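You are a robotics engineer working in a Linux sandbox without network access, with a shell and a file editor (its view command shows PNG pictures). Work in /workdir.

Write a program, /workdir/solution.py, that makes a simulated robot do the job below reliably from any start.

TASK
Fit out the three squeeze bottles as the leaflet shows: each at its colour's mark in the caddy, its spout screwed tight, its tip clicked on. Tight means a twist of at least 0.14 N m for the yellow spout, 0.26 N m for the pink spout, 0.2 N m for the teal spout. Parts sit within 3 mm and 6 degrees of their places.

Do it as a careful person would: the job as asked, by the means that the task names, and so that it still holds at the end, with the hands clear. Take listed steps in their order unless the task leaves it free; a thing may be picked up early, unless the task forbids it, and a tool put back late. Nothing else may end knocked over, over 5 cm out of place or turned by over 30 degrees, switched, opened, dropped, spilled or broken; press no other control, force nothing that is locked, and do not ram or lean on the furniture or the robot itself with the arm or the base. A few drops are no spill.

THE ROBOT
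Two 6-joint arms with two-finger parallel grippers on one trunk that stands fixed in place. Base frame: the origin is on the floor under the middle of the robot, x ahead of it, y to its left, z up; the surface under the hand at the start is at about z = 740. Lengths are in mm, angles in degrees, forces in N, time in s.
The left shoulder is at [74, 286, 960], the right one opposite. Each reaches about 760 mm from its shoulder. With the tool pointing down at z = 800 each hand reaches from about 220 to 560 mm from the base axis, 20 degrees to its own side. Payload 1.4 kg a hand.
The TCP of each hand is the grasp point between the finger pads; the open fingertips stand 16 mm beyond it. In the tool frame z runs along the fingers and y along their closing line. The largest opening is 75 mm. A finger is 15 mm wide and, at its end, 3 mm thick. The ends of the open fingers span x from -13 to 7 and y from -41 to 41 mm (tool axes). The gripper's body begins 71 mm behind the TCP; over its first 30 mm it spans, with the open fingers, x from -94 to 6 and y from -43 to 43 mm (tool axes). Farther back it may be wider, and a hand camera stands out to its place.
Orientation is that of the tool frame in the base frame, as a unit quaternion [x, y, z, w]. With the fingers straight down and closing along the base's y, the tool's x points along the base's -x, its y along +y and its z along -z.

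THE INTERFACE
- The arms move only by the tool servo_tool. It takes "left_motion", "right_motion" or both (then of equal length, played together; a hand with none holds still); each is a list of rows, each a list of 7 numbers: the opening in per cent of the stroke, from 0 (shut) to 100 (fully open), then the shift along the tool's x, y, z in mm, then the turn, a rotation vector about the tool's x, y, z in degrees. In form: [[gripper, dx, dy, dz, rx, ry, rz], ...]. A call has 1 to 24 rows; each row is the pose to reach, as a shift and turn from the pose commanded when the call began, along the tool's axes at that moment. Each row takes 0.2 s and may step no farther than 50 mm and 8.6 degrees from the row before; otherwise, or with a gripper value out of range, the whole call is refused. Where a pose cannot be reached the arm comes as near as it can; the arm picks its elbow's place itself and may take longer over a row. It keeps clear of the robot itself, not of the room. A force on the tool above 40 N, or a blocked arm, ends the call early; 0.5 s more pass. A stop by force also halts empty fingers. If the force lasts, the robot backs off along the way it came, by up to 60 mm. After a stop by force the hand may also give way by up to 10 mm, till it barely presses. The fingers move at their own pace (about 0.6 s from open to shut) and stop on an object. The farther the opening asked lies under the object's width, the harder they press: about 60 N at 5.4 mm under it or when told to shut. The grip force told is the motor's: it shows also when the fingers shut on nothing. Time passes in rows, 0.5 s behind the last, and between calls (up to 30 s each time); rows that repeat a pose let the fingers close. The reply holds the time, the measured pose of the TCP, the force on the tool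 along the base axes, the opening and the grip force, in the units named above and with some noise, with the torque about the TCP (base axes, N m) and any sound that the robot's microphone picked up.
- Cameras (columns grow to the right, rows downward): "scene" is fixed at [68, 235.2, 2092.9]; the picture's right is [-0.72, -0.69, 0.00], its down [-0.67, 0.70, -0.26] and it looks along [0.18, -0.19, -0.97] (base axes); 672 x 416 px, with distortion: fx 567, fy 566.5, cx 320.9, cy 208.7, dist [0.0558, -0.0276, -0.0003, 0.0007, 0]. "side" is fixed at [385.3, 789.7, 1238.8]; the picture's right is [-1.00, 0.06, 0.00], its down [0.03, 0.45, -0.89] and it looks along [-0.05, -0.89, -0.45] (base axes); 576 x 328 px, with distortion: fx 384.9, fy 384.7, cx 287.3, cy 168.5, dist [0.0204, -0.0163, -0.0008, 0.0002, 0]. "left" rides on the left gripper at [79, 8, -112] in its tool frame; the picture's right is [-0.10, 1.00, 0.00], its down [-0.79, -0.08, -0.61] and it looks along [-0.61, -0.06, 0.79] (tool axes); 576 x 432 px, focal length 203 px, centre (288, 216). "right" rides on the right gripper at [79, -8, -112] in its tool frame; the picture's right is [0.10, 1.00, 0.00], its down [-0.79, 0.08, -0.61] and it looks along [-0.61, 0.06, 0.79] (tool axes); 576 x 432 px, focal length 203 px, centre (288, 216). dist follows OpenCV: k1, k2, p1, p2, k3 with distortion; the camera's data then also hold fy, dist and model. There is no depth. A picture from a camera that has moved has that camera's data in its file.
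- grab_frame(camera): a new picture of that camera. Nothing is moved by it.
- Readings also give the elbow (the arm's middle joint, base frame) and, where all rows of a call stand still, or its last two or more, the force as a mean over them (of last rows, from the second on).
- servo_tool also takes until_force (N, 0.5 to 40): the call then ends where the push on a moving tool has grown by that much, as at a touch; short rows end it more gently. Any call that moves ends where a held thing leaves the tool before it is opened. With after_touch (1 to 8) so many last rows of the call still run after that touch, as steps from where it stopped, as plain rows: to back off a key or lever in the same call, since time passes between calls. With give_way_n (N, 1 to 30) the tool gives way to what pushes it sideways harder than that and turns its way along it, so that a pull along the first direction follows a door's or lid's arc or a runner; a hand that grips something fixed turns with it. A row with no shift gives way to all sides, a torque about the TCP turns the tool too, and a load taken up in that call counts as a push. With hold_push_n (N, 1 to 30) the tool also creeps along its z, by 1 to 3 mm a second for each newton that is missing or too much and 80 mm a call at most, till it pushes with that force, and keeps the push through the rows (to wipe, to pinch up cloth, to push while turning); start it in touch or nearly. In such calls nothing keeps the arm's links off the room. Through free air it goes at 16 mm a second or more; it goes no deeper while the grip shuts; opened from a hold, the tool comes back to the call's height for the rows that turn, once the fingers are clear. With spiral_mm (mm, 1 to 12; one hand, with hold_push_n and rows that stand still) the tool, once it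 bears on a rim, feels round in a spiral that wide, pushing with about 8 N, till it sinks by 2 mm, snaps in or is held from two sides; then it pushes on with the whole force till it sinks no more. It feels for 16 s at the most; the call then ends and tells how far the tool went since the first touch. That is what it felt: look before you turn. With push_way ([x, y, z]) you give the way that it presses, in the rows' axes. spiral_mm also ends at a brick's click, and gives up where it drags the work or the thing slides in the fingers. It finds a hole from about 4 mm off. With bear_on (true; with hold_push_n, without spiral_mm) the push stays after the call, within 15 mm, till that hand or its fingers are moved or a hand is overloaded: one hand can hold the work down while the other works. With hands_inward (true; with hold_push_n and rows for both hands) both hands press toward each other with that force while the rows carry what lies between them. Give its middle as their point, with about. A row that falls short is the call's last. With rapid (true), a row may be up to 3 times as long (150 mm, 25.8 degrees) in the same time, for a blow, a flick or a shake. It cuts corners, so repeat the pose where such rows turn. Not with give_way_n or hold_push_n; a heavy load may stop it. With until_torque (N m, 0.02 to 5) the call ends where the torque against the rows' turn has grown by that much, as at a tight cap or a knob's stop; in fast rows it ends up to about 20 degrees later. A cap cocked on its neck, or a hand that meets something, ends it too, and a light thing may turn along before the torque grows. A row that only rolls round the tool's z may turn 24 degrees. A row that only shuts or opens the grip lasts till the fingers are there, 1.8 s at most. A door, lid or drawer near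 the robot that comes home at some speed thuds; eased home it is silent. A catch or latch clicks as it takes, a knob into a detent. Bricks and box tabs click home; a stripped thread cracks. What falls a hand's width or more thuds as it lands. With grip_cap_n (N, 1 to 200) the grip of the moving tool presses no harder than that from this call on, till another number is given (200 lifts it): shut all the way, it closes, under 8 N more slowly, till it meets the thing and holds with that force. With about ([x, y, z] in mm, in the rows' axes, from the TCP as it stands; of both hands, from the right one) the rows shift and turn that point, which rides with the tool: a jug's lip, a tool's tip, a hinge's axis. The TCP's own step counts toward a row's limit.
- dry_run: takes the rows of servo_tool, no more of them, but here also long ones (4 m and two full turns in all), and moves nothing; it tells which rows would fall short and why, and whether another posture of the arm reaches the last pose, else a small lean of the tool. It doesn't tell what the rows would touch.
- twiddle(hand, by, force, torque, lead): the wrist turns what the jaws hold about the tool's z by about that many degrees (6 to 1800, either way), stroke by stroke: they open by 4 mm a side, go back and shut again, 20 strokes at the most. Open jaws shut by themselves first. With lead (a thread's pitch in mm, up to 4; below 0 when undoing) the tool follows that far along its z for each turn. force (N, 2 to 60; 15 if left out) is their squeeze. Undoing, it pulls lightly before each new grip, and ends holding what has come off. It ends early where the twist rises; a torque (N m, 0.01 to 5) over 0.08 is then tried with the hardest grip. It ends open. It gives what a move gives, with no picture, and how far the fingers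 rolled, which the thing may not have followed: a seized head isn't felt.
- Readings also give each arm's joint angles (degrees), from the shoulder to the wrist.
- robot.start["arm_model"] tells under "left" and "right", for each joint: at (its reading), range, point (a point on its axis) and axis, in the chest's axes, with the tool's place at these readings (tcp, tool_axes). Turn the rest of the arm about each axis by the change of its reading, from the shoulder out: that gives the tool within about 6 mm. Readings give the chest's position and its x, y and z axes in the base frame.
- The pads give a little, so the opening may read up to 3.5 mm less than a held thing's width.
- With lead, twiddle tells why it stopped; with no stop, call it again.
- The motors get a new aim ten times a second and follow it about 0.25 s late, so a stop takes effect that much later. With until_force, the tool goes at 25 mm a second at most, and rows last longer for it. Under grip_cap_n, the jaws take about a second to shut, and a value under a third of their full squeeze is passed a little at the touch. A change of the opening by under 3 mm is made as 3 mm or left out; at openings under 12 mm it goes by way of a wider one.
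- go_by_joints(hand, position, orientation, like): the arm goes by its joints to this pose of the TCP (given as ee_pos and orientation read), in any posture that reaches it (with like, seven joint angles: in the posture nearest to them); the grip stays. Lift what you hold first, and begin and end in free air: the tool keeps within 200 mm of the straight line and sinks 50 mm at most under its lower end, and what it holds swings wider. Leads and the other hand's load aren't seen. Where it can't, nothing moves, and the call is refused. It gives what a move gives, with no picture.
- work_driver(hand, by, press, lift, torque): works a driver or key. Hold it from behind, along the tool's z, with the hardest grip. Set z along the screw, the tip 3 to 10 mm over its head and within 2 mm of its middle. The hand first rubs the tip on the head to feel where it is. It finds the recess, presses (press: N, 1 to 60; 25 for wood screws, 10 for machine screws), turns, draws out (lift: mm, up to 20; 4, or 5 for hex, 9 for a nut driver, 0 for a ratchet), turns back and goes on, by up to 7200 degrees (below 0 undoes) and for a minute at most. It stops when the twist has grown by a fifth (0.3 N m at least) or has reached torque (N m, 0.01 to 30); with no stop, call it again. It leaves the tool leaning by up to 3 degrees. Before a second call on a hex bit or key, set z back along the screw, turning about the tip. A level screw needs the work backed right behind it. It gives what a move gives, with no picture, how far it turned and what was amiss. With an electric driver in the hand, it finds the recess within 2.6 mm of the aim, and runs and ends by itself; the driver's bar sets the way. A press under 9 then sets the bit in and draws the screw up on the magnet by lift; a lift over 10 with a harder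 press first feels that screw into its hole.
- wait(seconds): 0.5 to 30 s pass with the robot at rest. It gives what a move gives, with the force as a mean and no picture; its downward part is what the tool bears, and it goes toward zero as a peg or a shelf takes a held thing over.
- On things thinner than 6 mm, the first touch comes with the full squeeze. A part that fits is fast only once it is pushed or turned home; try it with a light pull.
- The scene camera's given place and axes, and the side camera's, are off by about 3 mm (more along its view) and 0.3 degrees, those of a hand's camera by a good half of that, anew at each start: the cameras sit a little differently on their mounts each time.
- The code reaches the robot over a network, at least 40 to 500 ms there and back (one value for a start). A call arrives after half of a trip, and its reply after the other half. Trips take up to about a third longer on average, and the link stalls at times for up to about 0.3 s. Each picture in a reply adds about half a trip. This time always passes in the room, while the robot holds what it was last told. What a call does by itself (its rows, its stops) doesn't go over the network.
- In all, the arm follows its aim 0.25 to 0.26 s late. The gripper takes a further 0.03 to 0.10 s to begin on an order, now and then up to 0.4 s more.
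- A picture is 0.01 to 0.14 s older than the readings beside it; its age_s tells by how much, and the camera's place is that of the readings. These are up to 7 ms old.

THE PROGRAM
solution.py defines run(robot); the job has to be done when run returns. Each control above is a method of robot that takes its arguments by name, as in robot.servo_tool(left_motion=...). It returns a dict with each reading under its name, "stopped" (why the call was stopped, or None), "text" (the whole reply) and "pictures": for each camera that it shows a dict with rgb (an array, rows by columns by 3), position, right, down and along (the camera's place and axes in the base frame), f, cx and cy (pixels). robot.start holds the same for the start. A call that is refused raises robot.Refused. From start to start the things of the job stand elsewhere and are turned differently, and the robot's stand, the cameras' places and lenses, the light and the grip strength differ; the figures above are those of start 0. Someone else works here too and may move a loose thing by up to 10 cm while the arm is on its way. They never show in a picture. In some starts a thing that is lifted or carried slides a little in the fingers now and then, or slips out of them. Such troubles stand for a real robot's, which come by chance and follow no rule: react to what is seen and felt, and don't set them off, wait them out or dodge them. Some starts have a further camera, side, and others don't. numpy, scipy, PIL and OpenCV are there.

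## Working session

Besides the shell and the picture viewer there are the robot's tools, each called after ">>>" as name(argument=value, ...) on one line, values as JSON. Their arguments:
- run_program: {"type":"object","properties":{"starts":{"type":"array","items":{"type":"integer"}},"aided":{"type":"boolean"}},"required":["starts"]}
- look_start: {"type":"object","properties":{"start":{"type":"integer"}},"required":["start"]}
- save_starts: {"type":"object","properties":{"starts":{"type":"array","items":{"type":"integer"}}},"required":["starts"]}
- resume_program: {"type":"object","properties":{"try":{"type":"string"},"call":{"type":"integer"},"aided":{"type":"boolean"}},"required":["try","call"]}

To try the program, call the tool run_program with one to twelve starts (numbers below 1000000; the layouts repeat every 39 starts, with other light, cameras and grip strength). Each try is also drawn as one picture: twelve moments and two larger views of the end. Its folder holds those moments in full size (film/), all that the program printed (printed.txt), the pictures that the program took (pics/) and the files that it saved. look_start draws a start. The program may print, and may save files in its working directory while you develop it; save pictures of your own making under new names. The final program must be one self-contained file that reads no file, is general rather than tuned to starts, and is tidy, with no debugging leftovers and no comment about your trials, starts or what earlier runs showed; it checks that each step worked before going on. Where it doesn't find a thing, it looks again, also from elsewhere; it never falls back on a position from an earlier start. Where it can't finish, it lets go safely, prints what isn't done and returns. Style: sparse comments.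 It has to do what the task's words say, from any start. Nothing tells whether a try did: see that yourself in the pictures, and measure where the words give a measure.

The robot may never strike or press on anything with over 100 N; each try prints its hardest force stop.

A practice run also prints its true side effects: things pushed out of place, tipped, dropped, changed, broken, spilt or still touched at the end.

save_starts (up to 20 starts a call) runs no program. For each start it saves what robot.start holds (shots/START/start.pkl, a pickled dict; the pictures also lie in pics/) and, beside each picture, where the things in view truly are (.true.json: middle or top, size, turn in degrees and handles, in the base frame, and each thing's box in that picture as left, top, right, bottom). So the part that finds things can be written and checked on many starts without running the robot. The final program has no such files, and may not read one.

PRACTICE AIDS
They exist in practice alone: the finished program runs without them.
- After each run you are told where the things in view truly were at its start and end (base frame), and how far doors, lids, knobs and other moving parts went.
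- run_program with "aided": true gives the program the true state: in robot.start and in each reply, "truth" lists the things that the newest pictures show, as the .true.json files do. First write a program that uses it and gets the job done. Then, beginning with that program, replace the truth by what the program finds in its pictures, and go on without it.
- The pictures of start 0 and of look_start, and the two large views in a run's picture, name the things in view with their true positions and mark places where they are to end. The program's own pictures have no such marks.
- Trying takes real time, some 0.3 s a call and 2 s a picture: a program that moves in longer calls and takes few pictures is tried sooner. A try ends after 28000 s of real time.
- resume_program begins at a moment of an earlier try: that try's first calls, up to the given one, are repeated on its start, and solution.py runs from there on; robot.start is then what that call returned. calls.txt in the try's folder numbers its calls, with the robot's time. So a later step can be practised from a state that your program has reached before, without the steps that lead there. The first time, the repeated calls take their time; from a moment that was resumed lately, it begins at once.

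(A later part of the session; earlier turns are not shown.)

```bash
cd /workdir/dev; cat src/e_world.py src/f_parts.py
```

```text
# ---------------------------------------------------------------- where things are

def mosaic(shots, z, measure, step=4.0):
    """The pictures' mean view from above of the plane at height z, with the place of each cell."""
    P = grid(np.arange(100, 860, step), np.arange(-640, 640, step), [z]).reshape(int(760 / step), -1, 3)
    total, count = np.zeros(P.shape[:2], np.float32), np.zeros(P.shape[:2], np.float32)
    for shot in shots:
        uv = shot.project(P)
        weight = shot.in_clear(uv) * (local(shot.T, P)[..., 2] > 50) * (300 / norm(P - shot.eye, axis=2)) ** 4
        total += measure(shot.sample(uv)) * weight
        count += weight
    return total / np.maximum(count, 1e-6), count > 0.005, P


def best_match(image, P, template, yaws, allowed=True):
    """Slides a template, a function of its own x and y, over a mosaic; gives the best score and pose."""
    step = P[1, 0, 0] - P[0, 0, 0]
    span = np.arange(-85, 86) * step
    cells = grid(span, span, [0])
    best = -np.inf, None
    for yaw in yaws:
        kernel = template(*(cells @ rz(rad(yaw)))[:, :2].T).reshape(len(span), -1).astype(np.float32)
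        score = np.where(allowed, cv2.filter2D(image.astype(np.float32), -1, kernel, borderType=cv2.BORDER_CONSTANT), -np.inf)
        at = np.unravel_index(score.argmax(), score.shape)
        if score[at] > best[0]:
            best = score[at], pose(rz(rad(yaw)), P[at])
    return best


def contrast(inside, outside):
    return inside / inside.sum() - outside / outside.sum()


def board_template(x, y):
    beyond = np.maximum(np.abs(x) - BOARD_HALF[0], np.abs(y) - BOARD_HALF[1])
    return contrast((beyond < 0) & (beyond > -35), (beyond > 0) & (beyond < 30))


def caddy_template(x, y, holes=HOLES.values()):
    hole = np.min([np.hypot(x - h, y) for h in holes], 0)
    return contrast((hole > HOLE_RADIUS + 2) & (hole < 35), hole < HOLE_RADIUS - 2)


def leaflet_template(x, y):
    beside = np.abs(x) - SHEET_HALF[0]
    return contrast((beside < 0) & (y > 0) & (y < 40), (beside < 30) & (y > -30) & (y < 30) & ((y < 0) | (beside > 8)))


def greyness(rgb):
    return rgb @ GREY / (rgb.sum(-1) + 20)


def landmarks():
    rim = circle(36)
    holes = [(rim * HOLE_RADIUS + [x, 0, CADDY_HALF[2]], cross(UP, rim), -rim) for x in HOLES.values()]
    top = polyline(rectangle(*CADDY_HALF), 4)
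    return {'board': (polyline(rectangle(*BOARD_HALF - [1.6, 1.6, 0]), 5), GREY, 15.0),
            'caddy': ([np.vstack(k) for k in zip(top, *holes)], RED, 10.0)}


class World:
    """What is known of the scene and of the arms' errors, kept up to date from the hand cameras' pictures."""

    LANDMARKS = landmarks()
    SLOT = {'left': slice(0, 23), 'right': slice(23, 46), 'board': slice(46, 52), 'caddy': slice(52, 58)}

    def __init__(self, robot):
        self.robot, self.reply = robot, robot.start
        self.errors = np.zeros(58)
        self.spread = np.diag(np.r_[ARM_SPREAD, ARM_SPREAD, np.full(12, 1e-4)] ** 2)
        self.arms = {hand: Arm(self, hand, self.errors[self.SLOT[hand]]) for hand in SIDE}
        self.places = {'board': None, 'caddy': None, 'leaflet': None}
        self.parts = {(colour, shape): Part(colour, shape) for shape in (BOTTLE, SPOUT, TIP) for colour in HOLES}
        self.reserved = np.zeros((0, 3))
        self.station, self.marks_read = None, False
        for hand, arm in self.arms.items():
            shot = Shot(robot.start['pictures'][hand])
            shot.T = arm.given_camera = inv(arm.read()) @ shot.T
            arm.camera = calibrate_mount(shot, arm.width)

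    def call(self, name, **arguments):
        try:
            self.reply = getattr(self.robot, name)(**arguments)
        except self.robot.Refused as refusal:
            raise Trouble(f'{name} was refused: {refusal}')
        self.update_parts()
        return self.reply

    def update_parts(self):
        for part in self.parts.values():
            if part.on_caddy is not None:
                part.T = self.places['caddy'] @ part.on_caddy
        for arm in self.arms.values():
            if arm.held:
                arm.held.T = arm.tool() @ arm.grasp

    def other(self, arm):
        return self.arms['left' if arm.hand == 'right' else 'right']

    def under(self, part):
        return self.parts[part.colour, BOTTLE if part.shape is SPOUT else SPOUT]

    def fitted(self):
        return [part for part in self.parts.values() if part.on_caddy is not None]

    def loose(self):
        return [part for part in self.parts.values() if part.T is not None and part.on_caddy is None]

    def fix(self, part, T):
        part.T, part.on_caddy = T, inv(self.places['caddy']) @ T

    def set_place(self, name, T, spread):
        slot = self.SLOT[name]
        self.places[name] = T
        self.spread[slot, :] = self.spread[:, slot] = 0
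        self.spread[slot, slot] = np.diag(np.maximum(spread, 1e-4) ** 2)

    def loosen(self, name, mm, degrees):
        slot = self.SLOT[name]
        self.spread[slot, slot] += np.diag(np.array([mm, mm, 0, 0, 0, rad(degrees)]) ** 2)

    def snap(self, arm):
        """A new picture of that hand's camera, placed by the arm's readings alone."""
        shot = Shot(self.robot.grab_frame(camera=arm.hand)['pictures'][arm.hand])
        a = ik(arm.hand, shot.T @ inv(arm.given_camera))
        shot.arm, shot.joints = arm, arm.joints if a is None else a - BACKLASH * arm.last_way
        shot.T = arm.tool(shot.joints) @ arm.camera
        for each in self.arms.values():
            pieces = [side for piece in FINGER_PIECES for side in both_fingers(piece, each.width)]
            pieces += [box_points(*box, 20) for box in HAND_BOXES]
            if each is not arm:
                pieces.append(each.camera[:3, 3] + box_points((-85, -14, -28), (20, 14, 4), 30))
                shot.cover([c + r * box_points((-0.8,) * 3, (0.8,) * 3, 2) for c, r in zip(*arm_balls(each.hand, each.joints))], 2)
            shot.cover([apply(arm.tool(shot.joints) if each is arm else each.tool(), P) for P in pieces], 2 if each is arm else 4)
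        self.note_solids(shot)
        return shot

    def note_solids(self, shot):
        shot.solids = [(part, part.T) for part in self.parts.values() if part.T is not None]
        if self.places['caddy'] is not None:
            shot.solids.append(('caddy', self.places['caddy']))

    def landmark_edges(self, shot, name, reach):
        """The points of a landmark near which the picture has an edge, with their normals and offsets."""
        (P, along, outward), weights, least = self.LANDMARKS[name]
        T = self.places[name]
        P = apply(T, P)
        seen = shot.sees(P, but=(name,), rim=3)
        n = shot.normals(P[seen], along[seen] @ T[:3, :3].T, outward[seen] @ T[:3, :3].T)
        offset, ok = shot.edges(P[seen], n, weights, reach, least)
        shot.found[name] = (ok & (np.abs(offset) < 1.5)).sum(), seen.sum()
        return P[seen][ok], n[ok], offset[ok]

    def locate(self, shot, reach=None, names=('board', 'caddy')):
        """Refines the picture's place, the arm's errors and the landmarks' places by the landmarks' edges."""
        arm, slot = shot.arm, self.SLOT[shot.arm.hand]
        play = slice(slot.stop - 6, slot.stop)
        kept = 0.97 * np.exp(-np.degrees(np.abs(shot.joints - arm.seen_at).max()) / 12)
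        arm.seen_at = shot.joints
        self.errors[play] *= kept
        self.spread[play, :] *= kept
        self.spread[:, play] *= kept
        self.spread[play, play] += np.diag(ARM_SPREAD[17:] ** 2) * (1 - kept ** 2)
        names = [name for name in names if self.places[name] is not None]
        errors, places = self.errors.copy(), dict(self.places)
        shot.T = arm.tool(shot.joints) @ arm.camera
        lever = np.zeros((6, 58))
        for i, nudge in enumerate(np.diag(ARM_SPREAD / 1000)):
            T = arm.tool(shot.joints, arm.error + nudge) @ arm.camera
            lever[:, slot.start + i] = np.r_[T[:3, 3] - shot.eye, rotvec(T[:3, :3] @ shot.T[:3, :3].T)] / nudge[i]
        if reach is None:
            doubt = np.sqrt(np.diag(lever @ self.spread @ lever.T))
            reach = np.clip(2.5 * shot.f * (doubt[:3].max() / 250 + doubt[3:].max()), 5, 24)
        prior, change, shot.found = np.linalg.inv(self.spread), np.zeros(58), {}
        for reach in np.geomspace(reach, 2, 3 + int(reach / 6)):
            rows, offsets = [np.zeros((0, 58))], [[]]
            for name in names:
                P, n, offset = self.landmark_edges(shot, name, reach)
                g = shot.slope(P, n)
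                J = -np.c_[g, cross(P - shot.eye, g)] @ lever
                J[:, self.SLOT[name]] = np.c_[g, cross(P - self.places[name][:3, 3], g)]
                rows.append(J)
                offsets.append(offset)
            J, offset, step = np.vstack(rows), np.concatenate(offsets), np.zeros(58)
            for scale in (reach, reach / 2, reach / 3, reach / 3):
                w = trust(J @ step - offset, scale) / max(reach / 4, 1.0) ** 2
                H = prior + J.T @ (J * w[:, None])
                step = np.linalg.solve(H, J.T @ (w * offset) - prior @ change)
            change += step
            self.errors[:46] = errors[:46] + change[:46]
            for name in ('board', 'caddy'):
                if places[name] is not None:
                    self.places[name] = moved(places[name], change[self.SLOT[name]], places[name][:3, 3])
            shot.T = arm.tool(shot.joints) @ arm.camera
        self.spread = np.linalg.inv(H)
        self.update_parts()
        self.note_solids(shot)
        return shot

    def look(self, arm, **options):
        before = self.errors.copy(), self.spread.copy(), dict(self.places)
        shot = self.locate(self.snap(arm), **options)
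        if shot.belies('caddy'):
            self.errors[:], self.spread, self.places = before
            raise Trouble('the caddy is not where it was')
        return shot

    def find_board(self, shots):
        grey, seen, P = mosaic(shots, BOARD_TOP, greyness)
        wood = np.percentile(grey[seen & (np.abs(P[..., 1]) < 450) & (P[..., 0] > 230) & (P[..., 0] < 600)], 20)
        score, T = best_match(np.clip((grey - wood) / -wood, 0, 1) * seen + 0.3 * ~seen, P, board_template,
                              range(-180, 0, 5), P[..., 0] > 280)
        self.set_place('board', shifted(T, -UP * BOARD_HALF[2]), np.array([20, 20, 0, 0, 0, rad(4)]))
        return score

    def find_leaflet(self, shots):
        blue, seen, P = mosaic(shots, TABLE, lambda rgb: np.log(rgb[..., 2] + 10))
        board = np.abs(local(self.places['board'], P))[..., :2] - BOARD_HALF[:2]
        seen &= board.max(2) > 6
        wood = np.percentile(blue[seen & (board.max(2) < 60)], 40)
        score, self.places['leaflet'] = best_match(np.clip(blue - wood, 0, 0.6) * seen + 0.15 * ~seen, P, leaflet_template,
                                                   range(-135, -44, 2), P[..., 0] > self.places['board'][0, 3] + 60)
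        return score

    def find_caddy(self, shots):
        red, seen, P = mosaic(shots, BOARD_TOP + 2 * CADDY_HALF[2], lambda rgb: np.log(rgb[..., 0] + 15))
        near = (np.abs(local(self.places['board'], P))[..., :2] < BOARD_HALF[:2] + 110).all(2)
        score, T = best_match(np.where(seen, red, np.median(red[seen])), P, caddy_template, range(-180, 0, 4), near)
        self.set_place('caddy', shifted(T, -UP * CADDY_HALF[2]), np.r_[[6.0] * 3, rad([5, 5, 4])])
        return score

    def read_marks(self, shots):
        """Turns the caddy's frame so that each colour's hole is at its mark; tells whether the marks leave no doubt."""
        votes = {}
        for turn in (0, np.pi):
            T = self.places['caddy'] @ pose(rz(turn), [0, 0, 0])
            seen = coloured = 0.0
            for shot in shots:
                slant = -(local(T, shot.eye)[1] + CADDY_HALF[1]) / norm(shot.eye - T[:3, 3])
                for colour in ('pink', 'teal') if slant > 0.15 else ():
                    P = apply(T, grid(HOLES[colour] + np.arange(-12, 13, 6), [-CADDY_HALF[1] - 0.5], [-4, 0, 4]))
                    P = P[shot.sees(P, but=('caddy',))]
                    if len(P):
                        seen += slant * len(P)
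                        coloured += slant * shot.sample(shot.project(P), shot.colour_mask(colour)).sum()
            votes[turn] = (coloured - 0.25 * seen) / (seen + 10)
        if votes[np.pi] > votes[0]:
            self.places['caddy'] = self.places['caddy'] @ pose(rz(np.pi), [0, 0, 0])
        return abs(votes[0] - votes[np.pi]) > 0.08

    def level_caddy(self):
        """A caddy that is seen nearly flat on the board or the table stands exactly so."""
        T = self.places['caddy']
        foot = min((TABLE, BOARD_TOP), key=lambda z: abs(T[2, 3] - CADDY_HALF[2] - z))
        if angle(T[:3, 2], UP) < 2.0:
            T = pose(rz(np.arctan2(T[1, 0], T[0, 0])), [*T[:2, 3], foot + CADDY_HALF[2]])
            self.set_place('caddy', T, np.array([2, 2, 0, 0, 0, rad(1)]))

    def ground(self, P, but=()):
        """Each point's distance from everything but the parts and the arms."""
        d = box_distance(P, STAND, STAND_HALF)
        if 'floor' not in but:
            d = np.minimum(d, P[:, 2] - TABLE)
        if self.places['board'] is not None and 'floor' not in but:
            d = np.minimum(d, box_distance(P, self.places['board'], BOARD_HALF))
        if self.places['leaflet'] is not None and 'leaflet' not in but:
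            d = np.minimum(d, box_distance(P, self.places['leaflet'] @ SHEET, SHEET_HALF))
        if self.places['caddy'] is not None and 'caddy' not in but:
            d = np.minimum(d, Caddy.distance(local(self.places['caddy'], P)))
        return d

    def distance(self, P, but=()):
        """Each point's distance from everything but the arms; parts that are far off count as balls."""
        parts = [part for part in self.parts.values() if part.T is not None and part not in but]
        rough = distances(np.reshape([part.middle for part in parts], (-1, 3)), P)
        rough -= np.array([part.shape.span for part in parts])[:, None]
        for i in np.flatnonzero(rough.min(1) < 30):
            near = rough[i] < 30
            rough[i, near] = parts[i].shape.distance(local(parts[i].T, P[near]))
        return np.minimum(self.ground(P, but), rough.min(0, initial=np.inf))

    def gap(self, *given, **named):
        return self.gaps(*given, **named).min()

    def gaps(self, arm, a, but=(), opening=None, load=None, beside=None):
        """The room around each point of an arm at the joint angles a; beside is the other arm's body."""
        T = arm.tool(a)
        P = hand_points(arm.hand, arm.width if opening is None else opening)
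        balls, radii = (each[3:] for each in arm_balls(arm.hand, a))
        P = np.concatenate([apply(T, P) + np.outer(P[:, 2] > 8, UP * FINGERTIP_ALLOWANCE),
                            apply(T, np.zeros((0, 3)) if load is None else load), balls])
        d = np.minimum(self.distance(P, but), box_distance(P, TRUNK, TRUNK_HALF))
        if beside is not None:
            centres, sizes, tool, width = beside
            d = np.minimum(d, (distances(centres, P) - sizes[:, None]).min(0) - 8)
            rough = distances(apply(tool, [[0, 0, -90]]), P)[0] - 135
            near = rough < 70
            if near.any():
                rough[near] = hand_distance(local(tool, P[near]), width) - 2
            d = np.minimum(d, rough)
        d[-len(radii):] -= radii
        return d

    def floor(self, P):
        return np.where((np.abs(local(self.places['board'], P)[:, :2]) < BOARD_HALF[:2]).all(1), BOARD_TOP, TABLE)

    def resting(self, part, T0, mm=20.0, tilt=None):
        """What is expected of a loose part: it touches the ground, near T0, and has the given tilt if there is one."""
        middle = UP * part.shape.length / 2

        def prior(T):
            gap = self.ground(apply(T, part.shape.cloud), but=('leaflet',)).min()
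            terms = [[gap / 0.3], (apply(T, middle) - apply(T0, middle)) / mm, (T[:3, 2] - T0[:3, 2]) / 0.3]
            if tilt is not None:
                terms.append(T[:2, 2] / 0.003 if tilt in (0, 180) else [(angle(T[:3, 2], UP) - tilt) / 0.5])
            return np.concatenate(terms)
        return prior

    def rest_tilt(self, part, T):
        """The tilt of a part that rests on level ground; None where it is propped on something."""
        tilt = min(part.shape.rests, key=lambda t: abs(t - angle(T[:3, 2], UP)))
        P = apply(T, part.shape.cloud)
        beside = self.distance(P, but=(part, 'floor')).min()
        propped = np.ptp(self.floor(np.vstack([P + 3 * d for d in circle(4)]))) > 0 or beside < 4
        return None if propped and abs(tilt - angle(T[:3, 2], UP)) > 6 else tilt


# ---------------------------------------------------------------- finding the parts

AXES = [direction(tilt, heading) for tilt in (0, 25, 45, 60, 75, 90, 105, 118, 135, 155, 180)
        for heading in np.linspace(0, 360, max(int(20 * np.sin(rad(tilt))), 1), endpoint=False)]
FACE_AREA = {BOTTLE: (250, 2200), SPOUT: (380, 1500), TIP: (70, 450)}


class Blob:
    """A patch of one colour in a picture."""

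    def __init__(self, shot, pixels):
        self.shot, self.pixels, self.uv = shot, pixels, pixels.mean(0)
        self.ray = shot.ray(self.uv)
        self.whole = shot.in_clear(pixels[:, None] + 2 * circle(4)[:, :2]).mean() > 0.985

    def area(self, point):
        """Square millimetres that it covers across the line of sight, if it lies at that point."""
        return len(self.pixels) * local(self.shot.T, point)[2] ** 3 / norm(point - self.shot.eye) / self.shot.f ** 2

    def miss(self, point):
        return norm(cross(point - self.shot.eye, self.ray))


def blobs_of(world, shot, colour):
    mask = shot.colour_mask(colour).copy()
    for part in world.parts.values():
        if part.colour == colour and part.T is not None and local(shot.T, part.middle)[2] > 40:
            mask &= 1 - cv2.dilate(paint(shot, part.shape, part.T, 0, shot.size), np.ones((5, 5)))
    C = world.places['caddy']
    mark = apply(C, grid(HOLES[colour] + np.array([-19, 19]), [-CADDY_HALF[1]], [-11, 11]))
    if local(C, shot.eye)[1] < -CADDY_HALF[1] and (local(shot.T, mark)[:, 2] > 20).all():
        window = cv2.fillConvexPoly(np.zeros_like(mask), cv2.convexHull(shot.project(mark).round().astype(np.int32)), 1)
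        mask &= 1 - cv2.dilate(window, np.ones((3, 3)))
    count, labels, stats, _ = cv2.connectedComponentsWithStats(cv2.morphologyEx(mask, cv2.MORPH_CLOSE, np.ones((3, 3))))
    found = []
    for i in range(1, count):
        x, y, w, h, area = stats[i]
        if 10 <= area < 20000:
            found.append(Blob(shot, np.argwhere(labels[y:y + h, x:x + w] == i)[:, ::-1] + [x, y]))
    return [blob for blob in found if blob.ray[2] < -0.25]


def crossing(eyes, rays):
    across = [np.eye(3) - np.outer(ray, ray) for ray in rays]
    return np.linalg.solve(sum(across) + 1e-9 * np.eye(3), sum(A @ eye for A, eye in zip(across, eyes)))


def sightings(world, blobs):
    """Points where the rays of blobs from several pictures meet, each with those blobs."""
    groups = {}
    for a, b in itertools.combinations(blobs, 2):
        if a.shot is b.shot or angle(a.ray, b.ray) < 8:
            continue
        point = crossing([a.shot.eye, b.shot.eye], [a.ray, b.ray])
        slack = 3 + 0.28 * np.sqrt(a.area(point).clip(0))
        if not (TABLE - 5 < point[2] < 930 and 170 < point[0] < 800 and abs(point[1]) < 620) or a.miss(point) > slack / 2:
            continue
        group = tuple(c for c in blobs if c.miss(point) < slack and c.area(point) > 25)
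        if len({c.shot for c in group}) > 1:
            groups[group] = crossing([c.shot.eye for c in group], [c.ray for c in group])
    found, used = [], set()
    for group in sorted(groups, key=lambda g: (-len(g), sum(c.miss(groups[g]) for c in g))):
        on_leaflet = box_distance(groups[group][None], world.places['leaflet'] @ SHEET, SHEET_HALF + [5, 5, 9])[0] < 5
        if len(set(group) - used) > 1 and not on_leaflet:
            found.append((groups[group], group))
        used |= set(group)
    return found


def likeness(shape, T, views):
    """How well a part at T matches its blobs, each shifted onto it, and the shift in space that would need."""
    overlaps, aims = [], []
    middle = apply(T, shape.coloured[0].mean(0))
    for blob, corner, window in views:
        shift = np.zeros(2)
        for final in (False, True):
            mask = paint(blob.shot, shape, T, corner - shift, np.array(window.shape[::-1]))
            m = cv2.moments(mask, True)
            if not final and m['m00']:
                shift = blob.uv - corner - np.array([m['m10'], m['m01']]) / m['m00']
        overlaps.append((mask & window).sum() / (mask | window).sum())
        aims.append(blob.shot.ray(blob.shot.project(middle) + shift))
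    return np.mean(overlaps), crossing([view[0].shot.eye for view in views], aims) - middle


def recognise(world, part, point, blobs):
    """The part's best pose at a sighting, with a score from 0 to 1."""
    shape = part.shape
    ranked = sorted(blobs, key=lambda b: (not b.whole, -len(b.pixels) * b.area(point)))
    if not FACE_AREA[shape][0] < ranked[0].area(point) < FACE_AREA[shape][1]:
        return 0.0, None
    chosen = [ranked[0]]
    while len(chosen) < 5:
        others = [b for b in ranked if all(b.shot is not c.shot for c in chosen) and b.area(point) > FACE_AREA[shape][0] / 2]
        novelty = [min(angle(b.ray, c.ray) for c in chosen) * len(b.pixels) ** 0.5 * (1 if b.whole else 0.15) for b in others]
        if not others or len(chosen) > 1 and max(novelty) < 60:
            break
        chosen.append(others[np.argmax(novelty)])
    if len(chosen) < 2:
        return 0.0, None
    views = []
    for blob in chosen:
        half = int(np.abs(blob.pixels - blob.uv).max() * 1.5) + 6
        corner, window = blob.uv.round().astype(int) - half, np.zeros((2 * half, 2 * half), np.uint8)
        window[tuple((blob.pixels - corner).T[::-1])] = 1
        views.append((blob, corner, window))
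    guesses = []
    for axis in AXES:
        T = pose(frame(axis), point - axis * shape.coloured[0][:, 2].mean())
        overlap, shift = likeness(shape, T, views)
        guesses.append((overlap, shifted(T, shift)))
    guesses.sort(key=lambda g: -g[0])
    shots, tried, best = list(dict.fromkeys(b.shot for b in chosen + ranked))[:7], [], (0.0, None)
    for overlap, T in guesses:
        if len(tried) == 4 or overlap < max(0.4, guesses[0][0] - 0.15):
            break
        if any(angle(T[:3, 2], axis) < 50 for axis in tried):
            continue
        tried.append(T[:3, 2])
        T, _ = fit_part(part, T, shots, lambda T: np.zeros(1), (3, 2))
        afloat = abs(world.ground(apply(T, shape.cloud), but=('leaflet',)).min())
        T, share = fit_part(part, T, shots, world.resting(part, T, tilt=world.rest_tilt(part, T)), (2, 2, 1.5))
        score = (likeness(shape, T, views)[0] + share) / 2 - 0.02 * max(afloat - 3, 0)
        score -= 0.06 * (shape is not TIP and T[2, 2] < -0.9)
        note('   cand', part, likeness(shape, T, views)[0], share, afloat, angle(T[:3, 2], UP))
        best = max(best, (score, T), key=lambda b: b[0])
    return best


def find_parts(world, shots, least):
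    """Looks in the pictures for the parts whose places are unknown."""
    for colour in HOLES:
        missing = [part for part in world.parts.values() if part.colour == colour and part.T is None]
        if not missing:
            continue
        seen = sightings(world, [blob for shot in shots for blob in blobs_of(world, shot, colour)])[:8]
        options = [(*recognise(world, part, *sighting), part, sighting[0], len(sighting[1]))
                   for part in missing for sighting in seen]
        taken = []
        for score, T, part, point, count in sorted(options, key=lambda o: -o[0] - 0.02 * min(o[4], 5)):
            if score > least and part.T is None and all(norm(point - other) > 15 for other in taken):
                part.T, part.score = T, score
                taken.append(point)
```

```bash
cd /workdir/dev; cat src/g_survey.py src/h_plan.py src/i_station.py
```

```text
# ---------------------------------------------------------------- looking round

# The left hand's lookouts as x, y, z, heading and lean; the right hand's are their mirror images.
LOOKOUTS = [(270, 110, 975, -10, -5), (290, 340, 985, 15, 0), (400, 340, 965, 5, 15), (400, 230, 955, -50, 10),
            (385, 110, 960, -5, 20)]
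FURTHER_LOOKOUTS = [(320, 200, 950, -90, 0), (330, 380, 950, 70, 0), (440, 160, 960, 30, 20), (250, 260, 940, 0, -10),
                    (400, 30, 975, -45, 30)]


def look_round(world, lookouts):
    shots = []
    for arm in sorted(world.arms.values(), key=lambda arm: abs(arm.tool()[1, 3])):
        side = SIDE[arm.hand]
        if arm.engaged:
            continue
        world.other(arm).park()
        for x, y, z, heading, lean in lookouts:
            a = arm.solve(pose(attitude(heading * side, lean), [x, y * side, z]))
            if leeway(a) > 1 and world.gap(arm, a) > 20 and arm.route(arm.joints, a, 18):
                arm.travel(a)
                shots.append(world.snap(arm))
    return shots


def find_furniture(world, shots):
    world.find_board(shots)
    for shot in shots + shots:
        world.locate(shot)
    world.find_leaflet(shots)


def find_caddy(world, shots):
    """Finds the caddy anew, unless the pictures show it where it was."""
    if world.places['caddy'] is not None:
        for shot in shots:
            world.landmark_edges(world.locate(shot, names=('board',)), 'caddy', 3)
        found, seen = np.sum([shot.found['caddy'] for shot in shots], 0)
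        note('  caddy check', found, seen)
        if found > 0.3 * seen:
            return
    world.station, world.marks_read = None, False
    world.find_caddy(shots)
    for shot in shots + shots:
        world.locate(shot, reach=8)
    world.level_caddy()


def confirmed(shots, part, T):
    """How much of a part's outline at T borders on its colour; 0.5 where the pictures hardly show that place."""
    seen, coloured = np.transpose([showing(shot, part, T) for shot in shots])
    weights = np.maximum(seen - 0.2, 0) / [norm(shot.eye - T[:3, 3]) ** 2 / 250 ** 2 for shot in shots]
    return (weights @ coloured + 0.05) / (weights.sum() + 0.1)


def check_parts(world, shots):
    """Forgets the parts that are not where they were, and notes those that have come into their places."""
    for part in world.parts.values():
        supported = part.shape is BOTTLE or world.under(part).on_caddy is not None
        if part.T is not None and part.on_caddy is None:
            part.T, _ = fit_part(part, part.T, shots, world.resting(part, part.T, 3, world.rest_tilt(part, part.T)), (3, 2, 1.5))
        if part.T is not None: note('  check', part, confirmed(shots, part, part.T))
        if part.T is not None and (confirmed(shots, part, part.T) < 0.35 or part.on_caddy is not None and not supported):
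            part.forget()
        if part.T is None and supported and confirmed(shots, part, seat_of(world, part)) > 0.6:
            world.fix(part, seat_of(world, part))
        for shot in shots:
            world.note_solids(shot)


def survey(world):
    """Looks round till everything is found."""
    shots = [world.snap(arm) for arm in world.arms.values()]
    for lookouts, least in (LOOKOUTS, 0.48), (FURTHER_LOOKOUTS, 0.36):
        shots += look_round(world, lookouts)
        if world.places['board'] is None:
            find_furniture(world, shots)
        find_caddy(world, shots)
        for shot in shots:
            world.locate(shot, reach=4)
        world.marks_read = world.marks_read or world.read_marks(shots)
        check_parts(world, shots)
        find_parts(world, shots, least)
        missing = [str(part) for part in world.parts.values() if part.T is None] + ['caddy\'s marks'] * (not world.marks_read)
        note('SURVEY', missing, compare(world, REC[0]) if REC[0] and REC[0].truth else '')
        if not missing:
            return
    print('Not found:', ', '.join(missing))


# ---------------------------------------------------------------- planning grasps

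# grips: a height on the part's axis, with that point's x and z in the tool's axes
# leans: the tool's leans at which the part may be put in its place
# releases: for each tilt at which it is left to rest, the tilts from which it comes there by itself
# seat: how high it first sits on the part under it; entry: how far it goes in till then
Handling = collections.namedtuple('Handling', 'grips squeeze approach leans releases seat entry')
HANDLING = {
    BOTTLE: Handling([(66, 0, 4)], 25, 58, range(-70, 61, 10), {0: (0,), 90: (90,)}, None, HOLE_DEPTH),
    SPOUT: Handling([(9, 0, 8.5), (10, 0, 11.5)], 60, 48, (-80, -72, -64, -8, 0, 8, 16, 24), {0: (0, 12, 24), 118: (118, 104, 90)}, 96.5, 8.5),
    TIP: Handling([(12, 0, 8), (12, 0, 11), (12, 2.5, 12.5), (12, -2.5, 12.5)], 30, 32, (-88, -80, -72, -64, -56, -8, 0, 8, 16, 24),
                  {0: (0,), 90: (90, 105, 120)}, 32.0, 10.0),
}
ROOM = 4.0
HAND_CORNERS = np.array([[-92.0, 0, -51], [98, 0, -109]])
Move = collections.namedtuple('Move', 'cost grasp pick place last', defaults=[None, None, None, False])


class Grasp:
    """A way to hold a part; lean is the tool's lean when the part is upright."""

    def __init__(self, arm, shape, lean, grip):
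        self.arm, self.shape, self.lean, self.height = arm, shape, lean, grip[0]
        self.point = np.array([grip[1], 0.0, grip[2]])
        self.on_part = pose(attitude(0, lean), UP * self.height) @ pose(np.eye(3), -self.point)
        self.width = 2 * shape.radius_at(self.height)

    def tool(self, T, spin):
        return T @ pose(rz(rad(spin)), [0, 0, 0]) @ self.on_part


def room_at(world, arm, tools, but, opening, spare=2.0, beside=None):
    """The least room around an arm at these poses; below zero where it does not reach one."""
    angles = [arm.solve(T) for T in tools]
    if min(map(leeway, angles)) < spare or np.ptp(angles, axis=0).max() > 1:
        return -1.0
    return min(world.gap(arm, a, but, opening, beside=beside) for a in angles)


def best_tool(world, grasp, part, T, spins, clear, rise=25.0, spare=4.0):
    """The cost and the tool's pose of the best way to have a grasp on a part at T, or None.

    The open fingers stand clear by so many millimetres a side, and the part can rise by so many."""
    arm, options = grasp.arm, []
    for spin in spins:
        tool = grasp.tool(T, spin)
        a = arm.solve(tool) if apply(tool, HAND_CORNERS)[:, 2].min() > TABLE + ROOM else None
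        if leeway(a) > spare:
            awkward = (abs(a[4]) + abs(a[5])) / 4 + (angle(-tool[:3, 2], UP) / 60) ** 2 + max(grasp.point[2] - 8, 0) / 12
            options.append((10 / leeway(a) + awkward, a, tool))
    found, opening = [], grasp.width + 2 * clear
    for cost, a, tool in sorted(options, key=lambda o: o[0]):
        if len(found) == 4 or any(cost + 0.25 > other for other, _ in found):
            break
        others = backed(tool, HANDLING[grasp.shape].approach), lifted(tool, rise)
        if world.gap(arm, a, (part,), opening) > ROOM and room_at(world, arm, others, (part,), opening) > ROOM:
            found.append((cost + 4 / max(world.gap(arm, a, (part, 'floor'), opening + 8), 2), tool))
    return min(found, key=lambda f: f[0], default=None)


def by_cost(options):
    return sorted(filter(None, options), key=lambda option: option[0])


def on_end(T):
    return abs(T[2, 2]) > 0.966


def laid(world, shape, spot, axis):
    """The pose of a part that is set down with its middle over the spot."""
    T = pose(frame(axis), np.r_[spot, 0] - axis * shape.length / 2)
    return lifted(T, world.floor(np.r_[spot, 0][None])[0] - apply(T, shape.cloud)[:, 2].min())


def seat_of(world, part):
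    """Where a part sits once it is put in its place, before it is screwed or pushed home."""
    if part.shape is BOTTLE:
        return world.places['caddy'] @ pose(np.eye(3), [HOLES[part.colour], 0, CADDY_HALF[2] - HOLE_DEPTH])
    return lifted(world.under(part).T, HANDLING[part.shape].seat)


def free_spots(world, part, hands, count):
    """Level places with room around them, first those near the part and handy for these hands."""
    radius = part.shape.span
    spots = grid(np.arange(235, 620, 15), np.arange(-450, 451, 15), [TABLE + 5])
    beyond = np.abs(local(world.places['board'], spots)[:, :2]) - BOARD_HALF[:2]
    behind = (spots[:, 0] > world.places['board'][0, 3]) & (beyond[:, 1] > 0)
    spots = spots[(np.abs(beyond.max(1)) > radius + 8) & ~behind]
    things = [apply(other.T, other.shape.cloud[::3]) for other in world.parts.values() if other is not part and other.T is not None]
    P = np.vstack([*things, world.reserved, apply(world.places['caddy'], Caddy.cloud)])
    room = np.array([(norm(P[:, :2] - spot[:2], axis=1) - (P[:, 2] - BOARD_TOP).clip(0) / 4).min() for spot in spots])
    room = np.minimum(room, box_distance(spots, world.places['leaflet'] @ SHEET, SHEET_HALF) - 20) - radius
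    spots, room = spots[room > 8, :2], room[room > 8]
    cost = norm(spots - part.middle[:2], axis=1) / 300 + 30 / np.minimum(room, 80)
    for hand in hands:
        cost += ((norm(spots - arm_base(hand)[:2], axis=1) - 350) / 150) ** 2
    chosen = []
    for spot in spots[np.argsort(cost)]:
        if len(chosen) < count and all(norm(spot - other) > 45 for other in chosen):
            chosen.append(spot)
    return chosen


class Planner:
    """Finds moves for a loose part: straight to its place, or to a rest from which it can be gripped anew."""

    def __init__(self, world, part):
        self.world, self.part, self.shape, self.how = world, part, part.shape, HANDLING[part.shape]

    def pick(self, grasp, T):
        spins = range(0, 360, 15) if on_end(T) else (0, 180, -12, 12, 168, 192)
        return best_tool(self.world, grasp, self.part, pose(frame(T[:3, 2]), T[:3, 3]), spins, 5)

    def picks(self):
        """The grasps by which the part can be taken as it lies, each with its cost and the tool's pose."""
        tilt = self.part.tilt
        leans = sorted(np.arange(-48, 61, 12 if on_end(self.part.T) else 6), key=abs)
        for lean, sign, grip, arm in itertools.product(leans, (1, -1), self.how.grips, self.world.arms.values()):
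            if sign > 0 or not on_end(self.part.T):
                grasp = Grasp(arm, self.shape, (lean + sign * tilt + 180) % 360 - 180, grip)
                pick = self.pick(grasp, self.part.T)
                if pick:
                    yield Move(pick[0], grasp, pick[1])

    def final(self, grasp):
        """The move that puts the part in its place with this grasp, or None."""
        place = best_tool(self.world, grasp, self.part, seat_of(self.world, self.part), range(0, 360, 10), 4,
                          self.how.entry + 16, 6.0)
        return place and Move(place[0] + max(grasp.lean, 0) / 30, grasp, None, place[1], True)

    def finals(self):
        choices = itertools.product(self.world.arms.values(), self.how.leans, self.how.grips)
        return by_cost(self.final(Grasp(arm, self.shape, lean, grip)) for arm, lean, grip in choices)

    def direct(self, T):
        best = None
        for move in self.finals:
            pick = (not best or move.cost + 0.5 < best.cost) and self.pick(move.grasp, T)
            if pick and (not best or move.cost + pick[0] < best.cost):
                best = move._replace(cost=move.cost + pick[0], pick=pick[1])
        return best

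    def transfer(self, picks, spot, rest, heading):
        """The best move that leaves the part resting at a spot, or None."""
        best = None
        for tilt in self.how.releases[rest]:
            headings = range(0, 360, 30) if tilt != rest == 0 else [heading]
            for T in [laid(self.world, self.shape, spot, direction(tilt, h)) for h in headings]:
                for move in picks:
                    cost = move.cost + abs(tilt - rest) / 20
                    if best and cost + 0.7 > best.cost:
                        break
                    place = best_tool(self.world, move.grasp, self.part, T, (0, 180) if tilt else range(0, 360, 20), 4)
                    if place and (not best or cost + place[0] < best.cost):
                        best = move._replace(cost=cost + place[0], place=place[1])
        return best

    def detour(self, picks, onward):
        """A move to a free spot; with onward, to one from which the part can go on to its place."""
        found = []
        hands = [moves[0].grasp.arm.hand for moves in (picks, onward and self.finals) if moves]
        for rank, spot in enumerate(free_spots(self.world, self.part, hands, 16) if picks else ()):
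            for rest in self.how.releases:
                options = []
                for heading in range(0, 360, 30) if rest else [0]:
                    T = laid(self.world, self.shape, spot, direction(rest, heading))
                    then = self.direct(T) if onward else Move(0.0)
                    if then:
                        options.append((then.cost + rank / 8 + (rest > 0 and self.shape is not TIP), heading))
                for cost, heading in sorted(options):
                    move = self.transfer(picks, spot, rest, heading)
                    if move:
                        found.append(move._replace(cost=move.cost + cost))
                        break
            if len(found) > 2:
                break
        return min(found, key=lambda move: move.cost, default=None)

    def aside(self):
        return self.detour(by_cost(self.picks()), False)

    def next_move(self):
        return self.finals and (self.direct(self.part.T) or self.detour(by_cost(self.picks()), True))

    def amended(self, move, grasp, onward):
        """The rest of a move, for the grasp that the hand has in fact."""
        if abs((grasp.lean - move.grasp.lean + 180) % 360 - 180) < 6:
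            return move
        fits = onward and np.abs(np.subtract(self.how.leans, grasp.lean)).min() < 6
        held = [Move(0.0, grasp)]
        return fits and self.final(grasp) or onward and self.detour(held, True) or self.detour(held, False)


# ---------------------------------------------------------------- planning the work at the caddy

SPOUT_HOME, TIP_HOME = 92.0, 30.0
TURNING_GRIP, TURNING_OPENING = (10, 0, 9), 46.0
HOLDS, HOLD_OPENING, HOLD_APPROACH = [(-62, (58, 0, 10)), (-70, (68, 0, 10))], 56.0, 45.0
CADDY_OPENING, CADDY_PAD, CADDY_LIFT = 38.0, np.array([-2.0, 0, 10]), 32.0
Stroke = collections.namedtuple('Stroke', 'cost grasp start span')
Pairing = collections.namedtuple('Pairing', 'cost grasp heading stroke')


def plumb(part):
    return pose(np.eye(3), part.T[:3, 3])


def best_stroke(world, arm, spout, beside=None):
    """The headings through which a hand can best turn a spout clockwise, or None."""
    best = None
    for lean in (0, 8, 16, 26, 36):
        if best and lean / 20 + 60 / 110 > best.cost:
            break
        grasp = Grasp(arm, SPOUT, lean, TURNING_GRIP)
        radial = bearing(spout.T[:3, 3] - arm_base(arm.hand))
        headings = radial + np.arange(110, -111, -10)
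        tools = [grasp.tool(plumb(spout), heading) for heading in headings]
        rooms = [room_at(world, arm, (T, backed(T, HANDLING[SPOUT].approach)), (spout, world.under(spout)),
                         TURNING_OPENING, 3.0, beside) for T in tools]
        for first, last in itertools.combinations(range(len(tools)), 2):
            room, span = min(rooms[first:last + 1]), headings[first] - headings[last]
            if room > ROOM and 20 <= span <= 110:
                cost = lean / 20 + 60 / span + 12 / min(room, 30) + abs(first + last - len(tools)) / 200
                if not best or cost < best.cost:
                    best = Stroke(cost, grasp, headings[first], span)
    return best


def best_pairing(world, colour):
    """How one hand can best hold a bottle while the other turns its spout, or None."""
    bottle, options = world.parts[colour, BOTTLE], []
    for arm in world.arms.values():
        holds = []
        for (lean, grip), heading in itertools.product(HOLDS, range(0, 360, 5)):
            grasp = Grasp(arm, BOTTLE, lean, grip)
            T = grasp.tool(plumb(bottle), heading)
            room = room_at(world, arm, (T, backed(T, HOLD_APPROACH)), (bottle,), HOLD_OPENING, 4.0)
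            if room > ROOM - 1:
                holds.append((8 / min(room, 16) + 5 / leeway(arm.solve(T)), grasp, heading, arm.solve(T)))
        tried = []
        for cost, grasp, heading, a in sorted(holds, key=lambda hold: hold[0]):
            if len(tried) < 4 and all(abs(heading - other) > 10 for other in tried):
                tried.append(heading)
                stroke = best_stroke(world, world.other(arm), world.parts[colour, SPOUT], arm.body(a, 2 * BOTTLE.radius))
                if stroke:
                    options.append(Pairing(cost + stroke.cost, grasp, heading, stroke))
    return min(options, key=lambda pairing: pairing.cost, default=None)


def imagined(world, C):
    """The scene with the caddy at C and the bottles and spouts in it, without the tips."""
    scene = copy.copy(world)
    scene.places = dict(world.places, caddy=C)
    scene.parts = {key: Part(*key) for key in world.parts}
    for colour in HOLES:
        bottle = scene.parts[colour, BOTTLE]
        bottle.T = seat_of(scene, bottle)
        scene.parts[colour, SPOUT].T = lifted(bottle.T, SPOUT_HOME)
    return scene


def steadiness(world, C):
    """How far inside the caddy's footing its outer holes would lie; below zero where it would not stand flat."""
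    beyond = lambda P: (np.abs(local(world.places['board'], apply(C, P))[:, :2]) - BOARD_HALF[:2]).max(1)
    if C[2, 3] < (TABLE + BOARD_TOP) / 2 + CADDY_HALF[2]:
        return beyond(Caddy.cloud).min() + 12 if beyond(Caddy.cloud).min() > 0 else -1.0
    return -beyond(np.outer(list(HOLES.values()), [1, 0, 0])).max()


class Station:
    """A place for the caddy at which both hands can work on every bottle."""

    def __init__(self, world, C):
        self.C, self.scene = C, imagined(world, C)
        self.cost, self.swept = 0.0, [apply(C, Caddy.cloud)]
        for colour in HOLES:
            pairing = best_pairing(self.scene, colour)
            if not pairing:
                self.cost = np.inf
                break
            self.cost += pairing.cost / len(HOLES)
            T = pairing.grasp.tool(plumb(self.scene.parts[colour, BOTTLE]), pairing.heading)
            P = np.vstack([apply(backed(T, mm), hand_points(pairing.grasp.arm.hand, HOLD_OPENING)) for mm in (0, HOLD_APPROACH)])
            self.swept.append(P[P[:, 2] < C[2, 3] + 20])

    def reserved(self):
        P = np.vstack(self.swept)
        P[:, 2] = BOARD_TOP
        return np.vstack([P] + [apply(part.T, part.shape.cloud[::3]) for part in self.scene.parts.values() if part.T is not None])

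    def in_the_way(self, part):
        """Tells whether a loose part lies where the caddy or the holding hand will be, or could not be taken there."""
        if box_distance(apply(part.T, part.shape.cloud), self.C, CADDY_HALF + UP * 20).min() < 10:
            return True
        if part.shape is TIP and part.shape.distance(local(part.T, np.vstack(self.swept))).min() < 8:
            return True
        return len(list(itertools.islice(Planner(self.scene, part).picks(), 3))) < 3


def caddy_grasps():
    """Tool poses in the caddy's axes: one finger in the middle hole, the other outside it or in the next one."""
    top = CADDY_HALF[2] - 6
    wall, web = (CADDY_HALF[1] + HOLE_RADIUS) / 2 - 1.5, HOLES['teal'] / 2
    for side, flip, lean in itertools.product((1, -1), (0, 180), (0, 12, 24, 36)):
        for point, heading in (([0, side * wall, top], flip), ([side * web, 0, top], flip + 90)):
            yield lean, pose(attitude(heading, lean), point) @ pose(np.eye(3), -CADDY_PAD)


def best_carry(world, C, but=()):
    """The cost, arm, grasp and end pose of the best way to carry the caddy to C, either way round; or None."""
    options = []
    for arm, (lean, G) in itertools.product(world.arms.values(), caddy_grasps()):
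        start = world.places['caddy']
        for end in (C, C @ pose(rz(np.pi), [0, 0, 0])):
            tools = start @ G, end @ G
            room = min(room_at(world, arm, (T, backed(T, 35), lifted(T, CADDY_LIFT + 8)), ('caddy', *but), CADDY_OPENING, 4.0)
                       for T in tools)
            if room > ROOM + 2:
                turn = norm(rotvec(end[:3, :3] @ start[:3, :3].T))
                options.append((lean / 24 + 12 / room + turn / 2 + sum(10 / leeway(arm.solve(T)) for T in tools), arm, G, end))
    return min(options, key=lambda o: o[0], default=None)


def choose_station(world):
    """The caddy's place as it is if that will do, else one where its row runs toward the gap between the arms."""
    now, candidates = world.places['caddy'], []
    if world.fitted() or angle(now[:3, 2], UP) < 2 and steadiness(world, now) > 10:
        station = Station(world, now)
        if world.fitted() or station.cost < 7:
            return station
    clouds = [apply(part.T, part.shape.cloud[::3]) for part in world.loose()]
    for side, x, y, slant in itertools.product((1, -1), range(290, 490, 10), range(-20, 101, 15), (15, 22, 30)):
        for foot in (TABLE, BOARD_TOP):
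            C = pose(rz(rad(side * slant)), [x, side * y, foot + CADDY_HALF[2]])
            footing = steadiness(world, C)
            if footing > 14 and box_distance(apply(C, Caddy.cloud), world.places['leaflet'] @ SHEET, SHEET_HALF).min() > 20:
                crowd = sum(np.interp(box_distance(P, C, CADDY_HALF).min(), [10, 25, 60], [1, 0.5, 0]) for P in clouds)
                handy = ((x - 370) / 70) ** 2 + ((y - 45) / 60) ** 2 + ((slant - 22) / 15) ** 2
                candidates.append((crowd + handy + 25 / min(footing, 30) + norm(C[:2, 3] - now[:2, 3]) / 200, C))
    tried, found = [], []
    for cost, C in sorted(candidates, key=lambda c: c[0]):
        if len(found) == 3 or len(tried) == 12:
            break
        if all(norm(C[:2, 3] - other[:2, 3]) + 2 * angle(C[:3, 0], other[:3, 0]) > 28 for other in tried):
            tried.append(C)
            station = Station(world, C)
            covered = [part for part in world.loose() if box_distance(part.middle[None], C, CADDY_HALF)[0] < 25]
            carry = station.cost < np.inf and best_carry(world, C, covered)
            note('station', C[:2, 3], bearing(C[:3, 0]), cost, station.cost, carry and carry[0])
            if carry:
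                found.append((cost + station.cost + carry[0] / 2, station))
    if not found:
        raise Trouble('no place for the caddy lets both hands work')
    return min(found, key=lambda f: f[0])[1]
```

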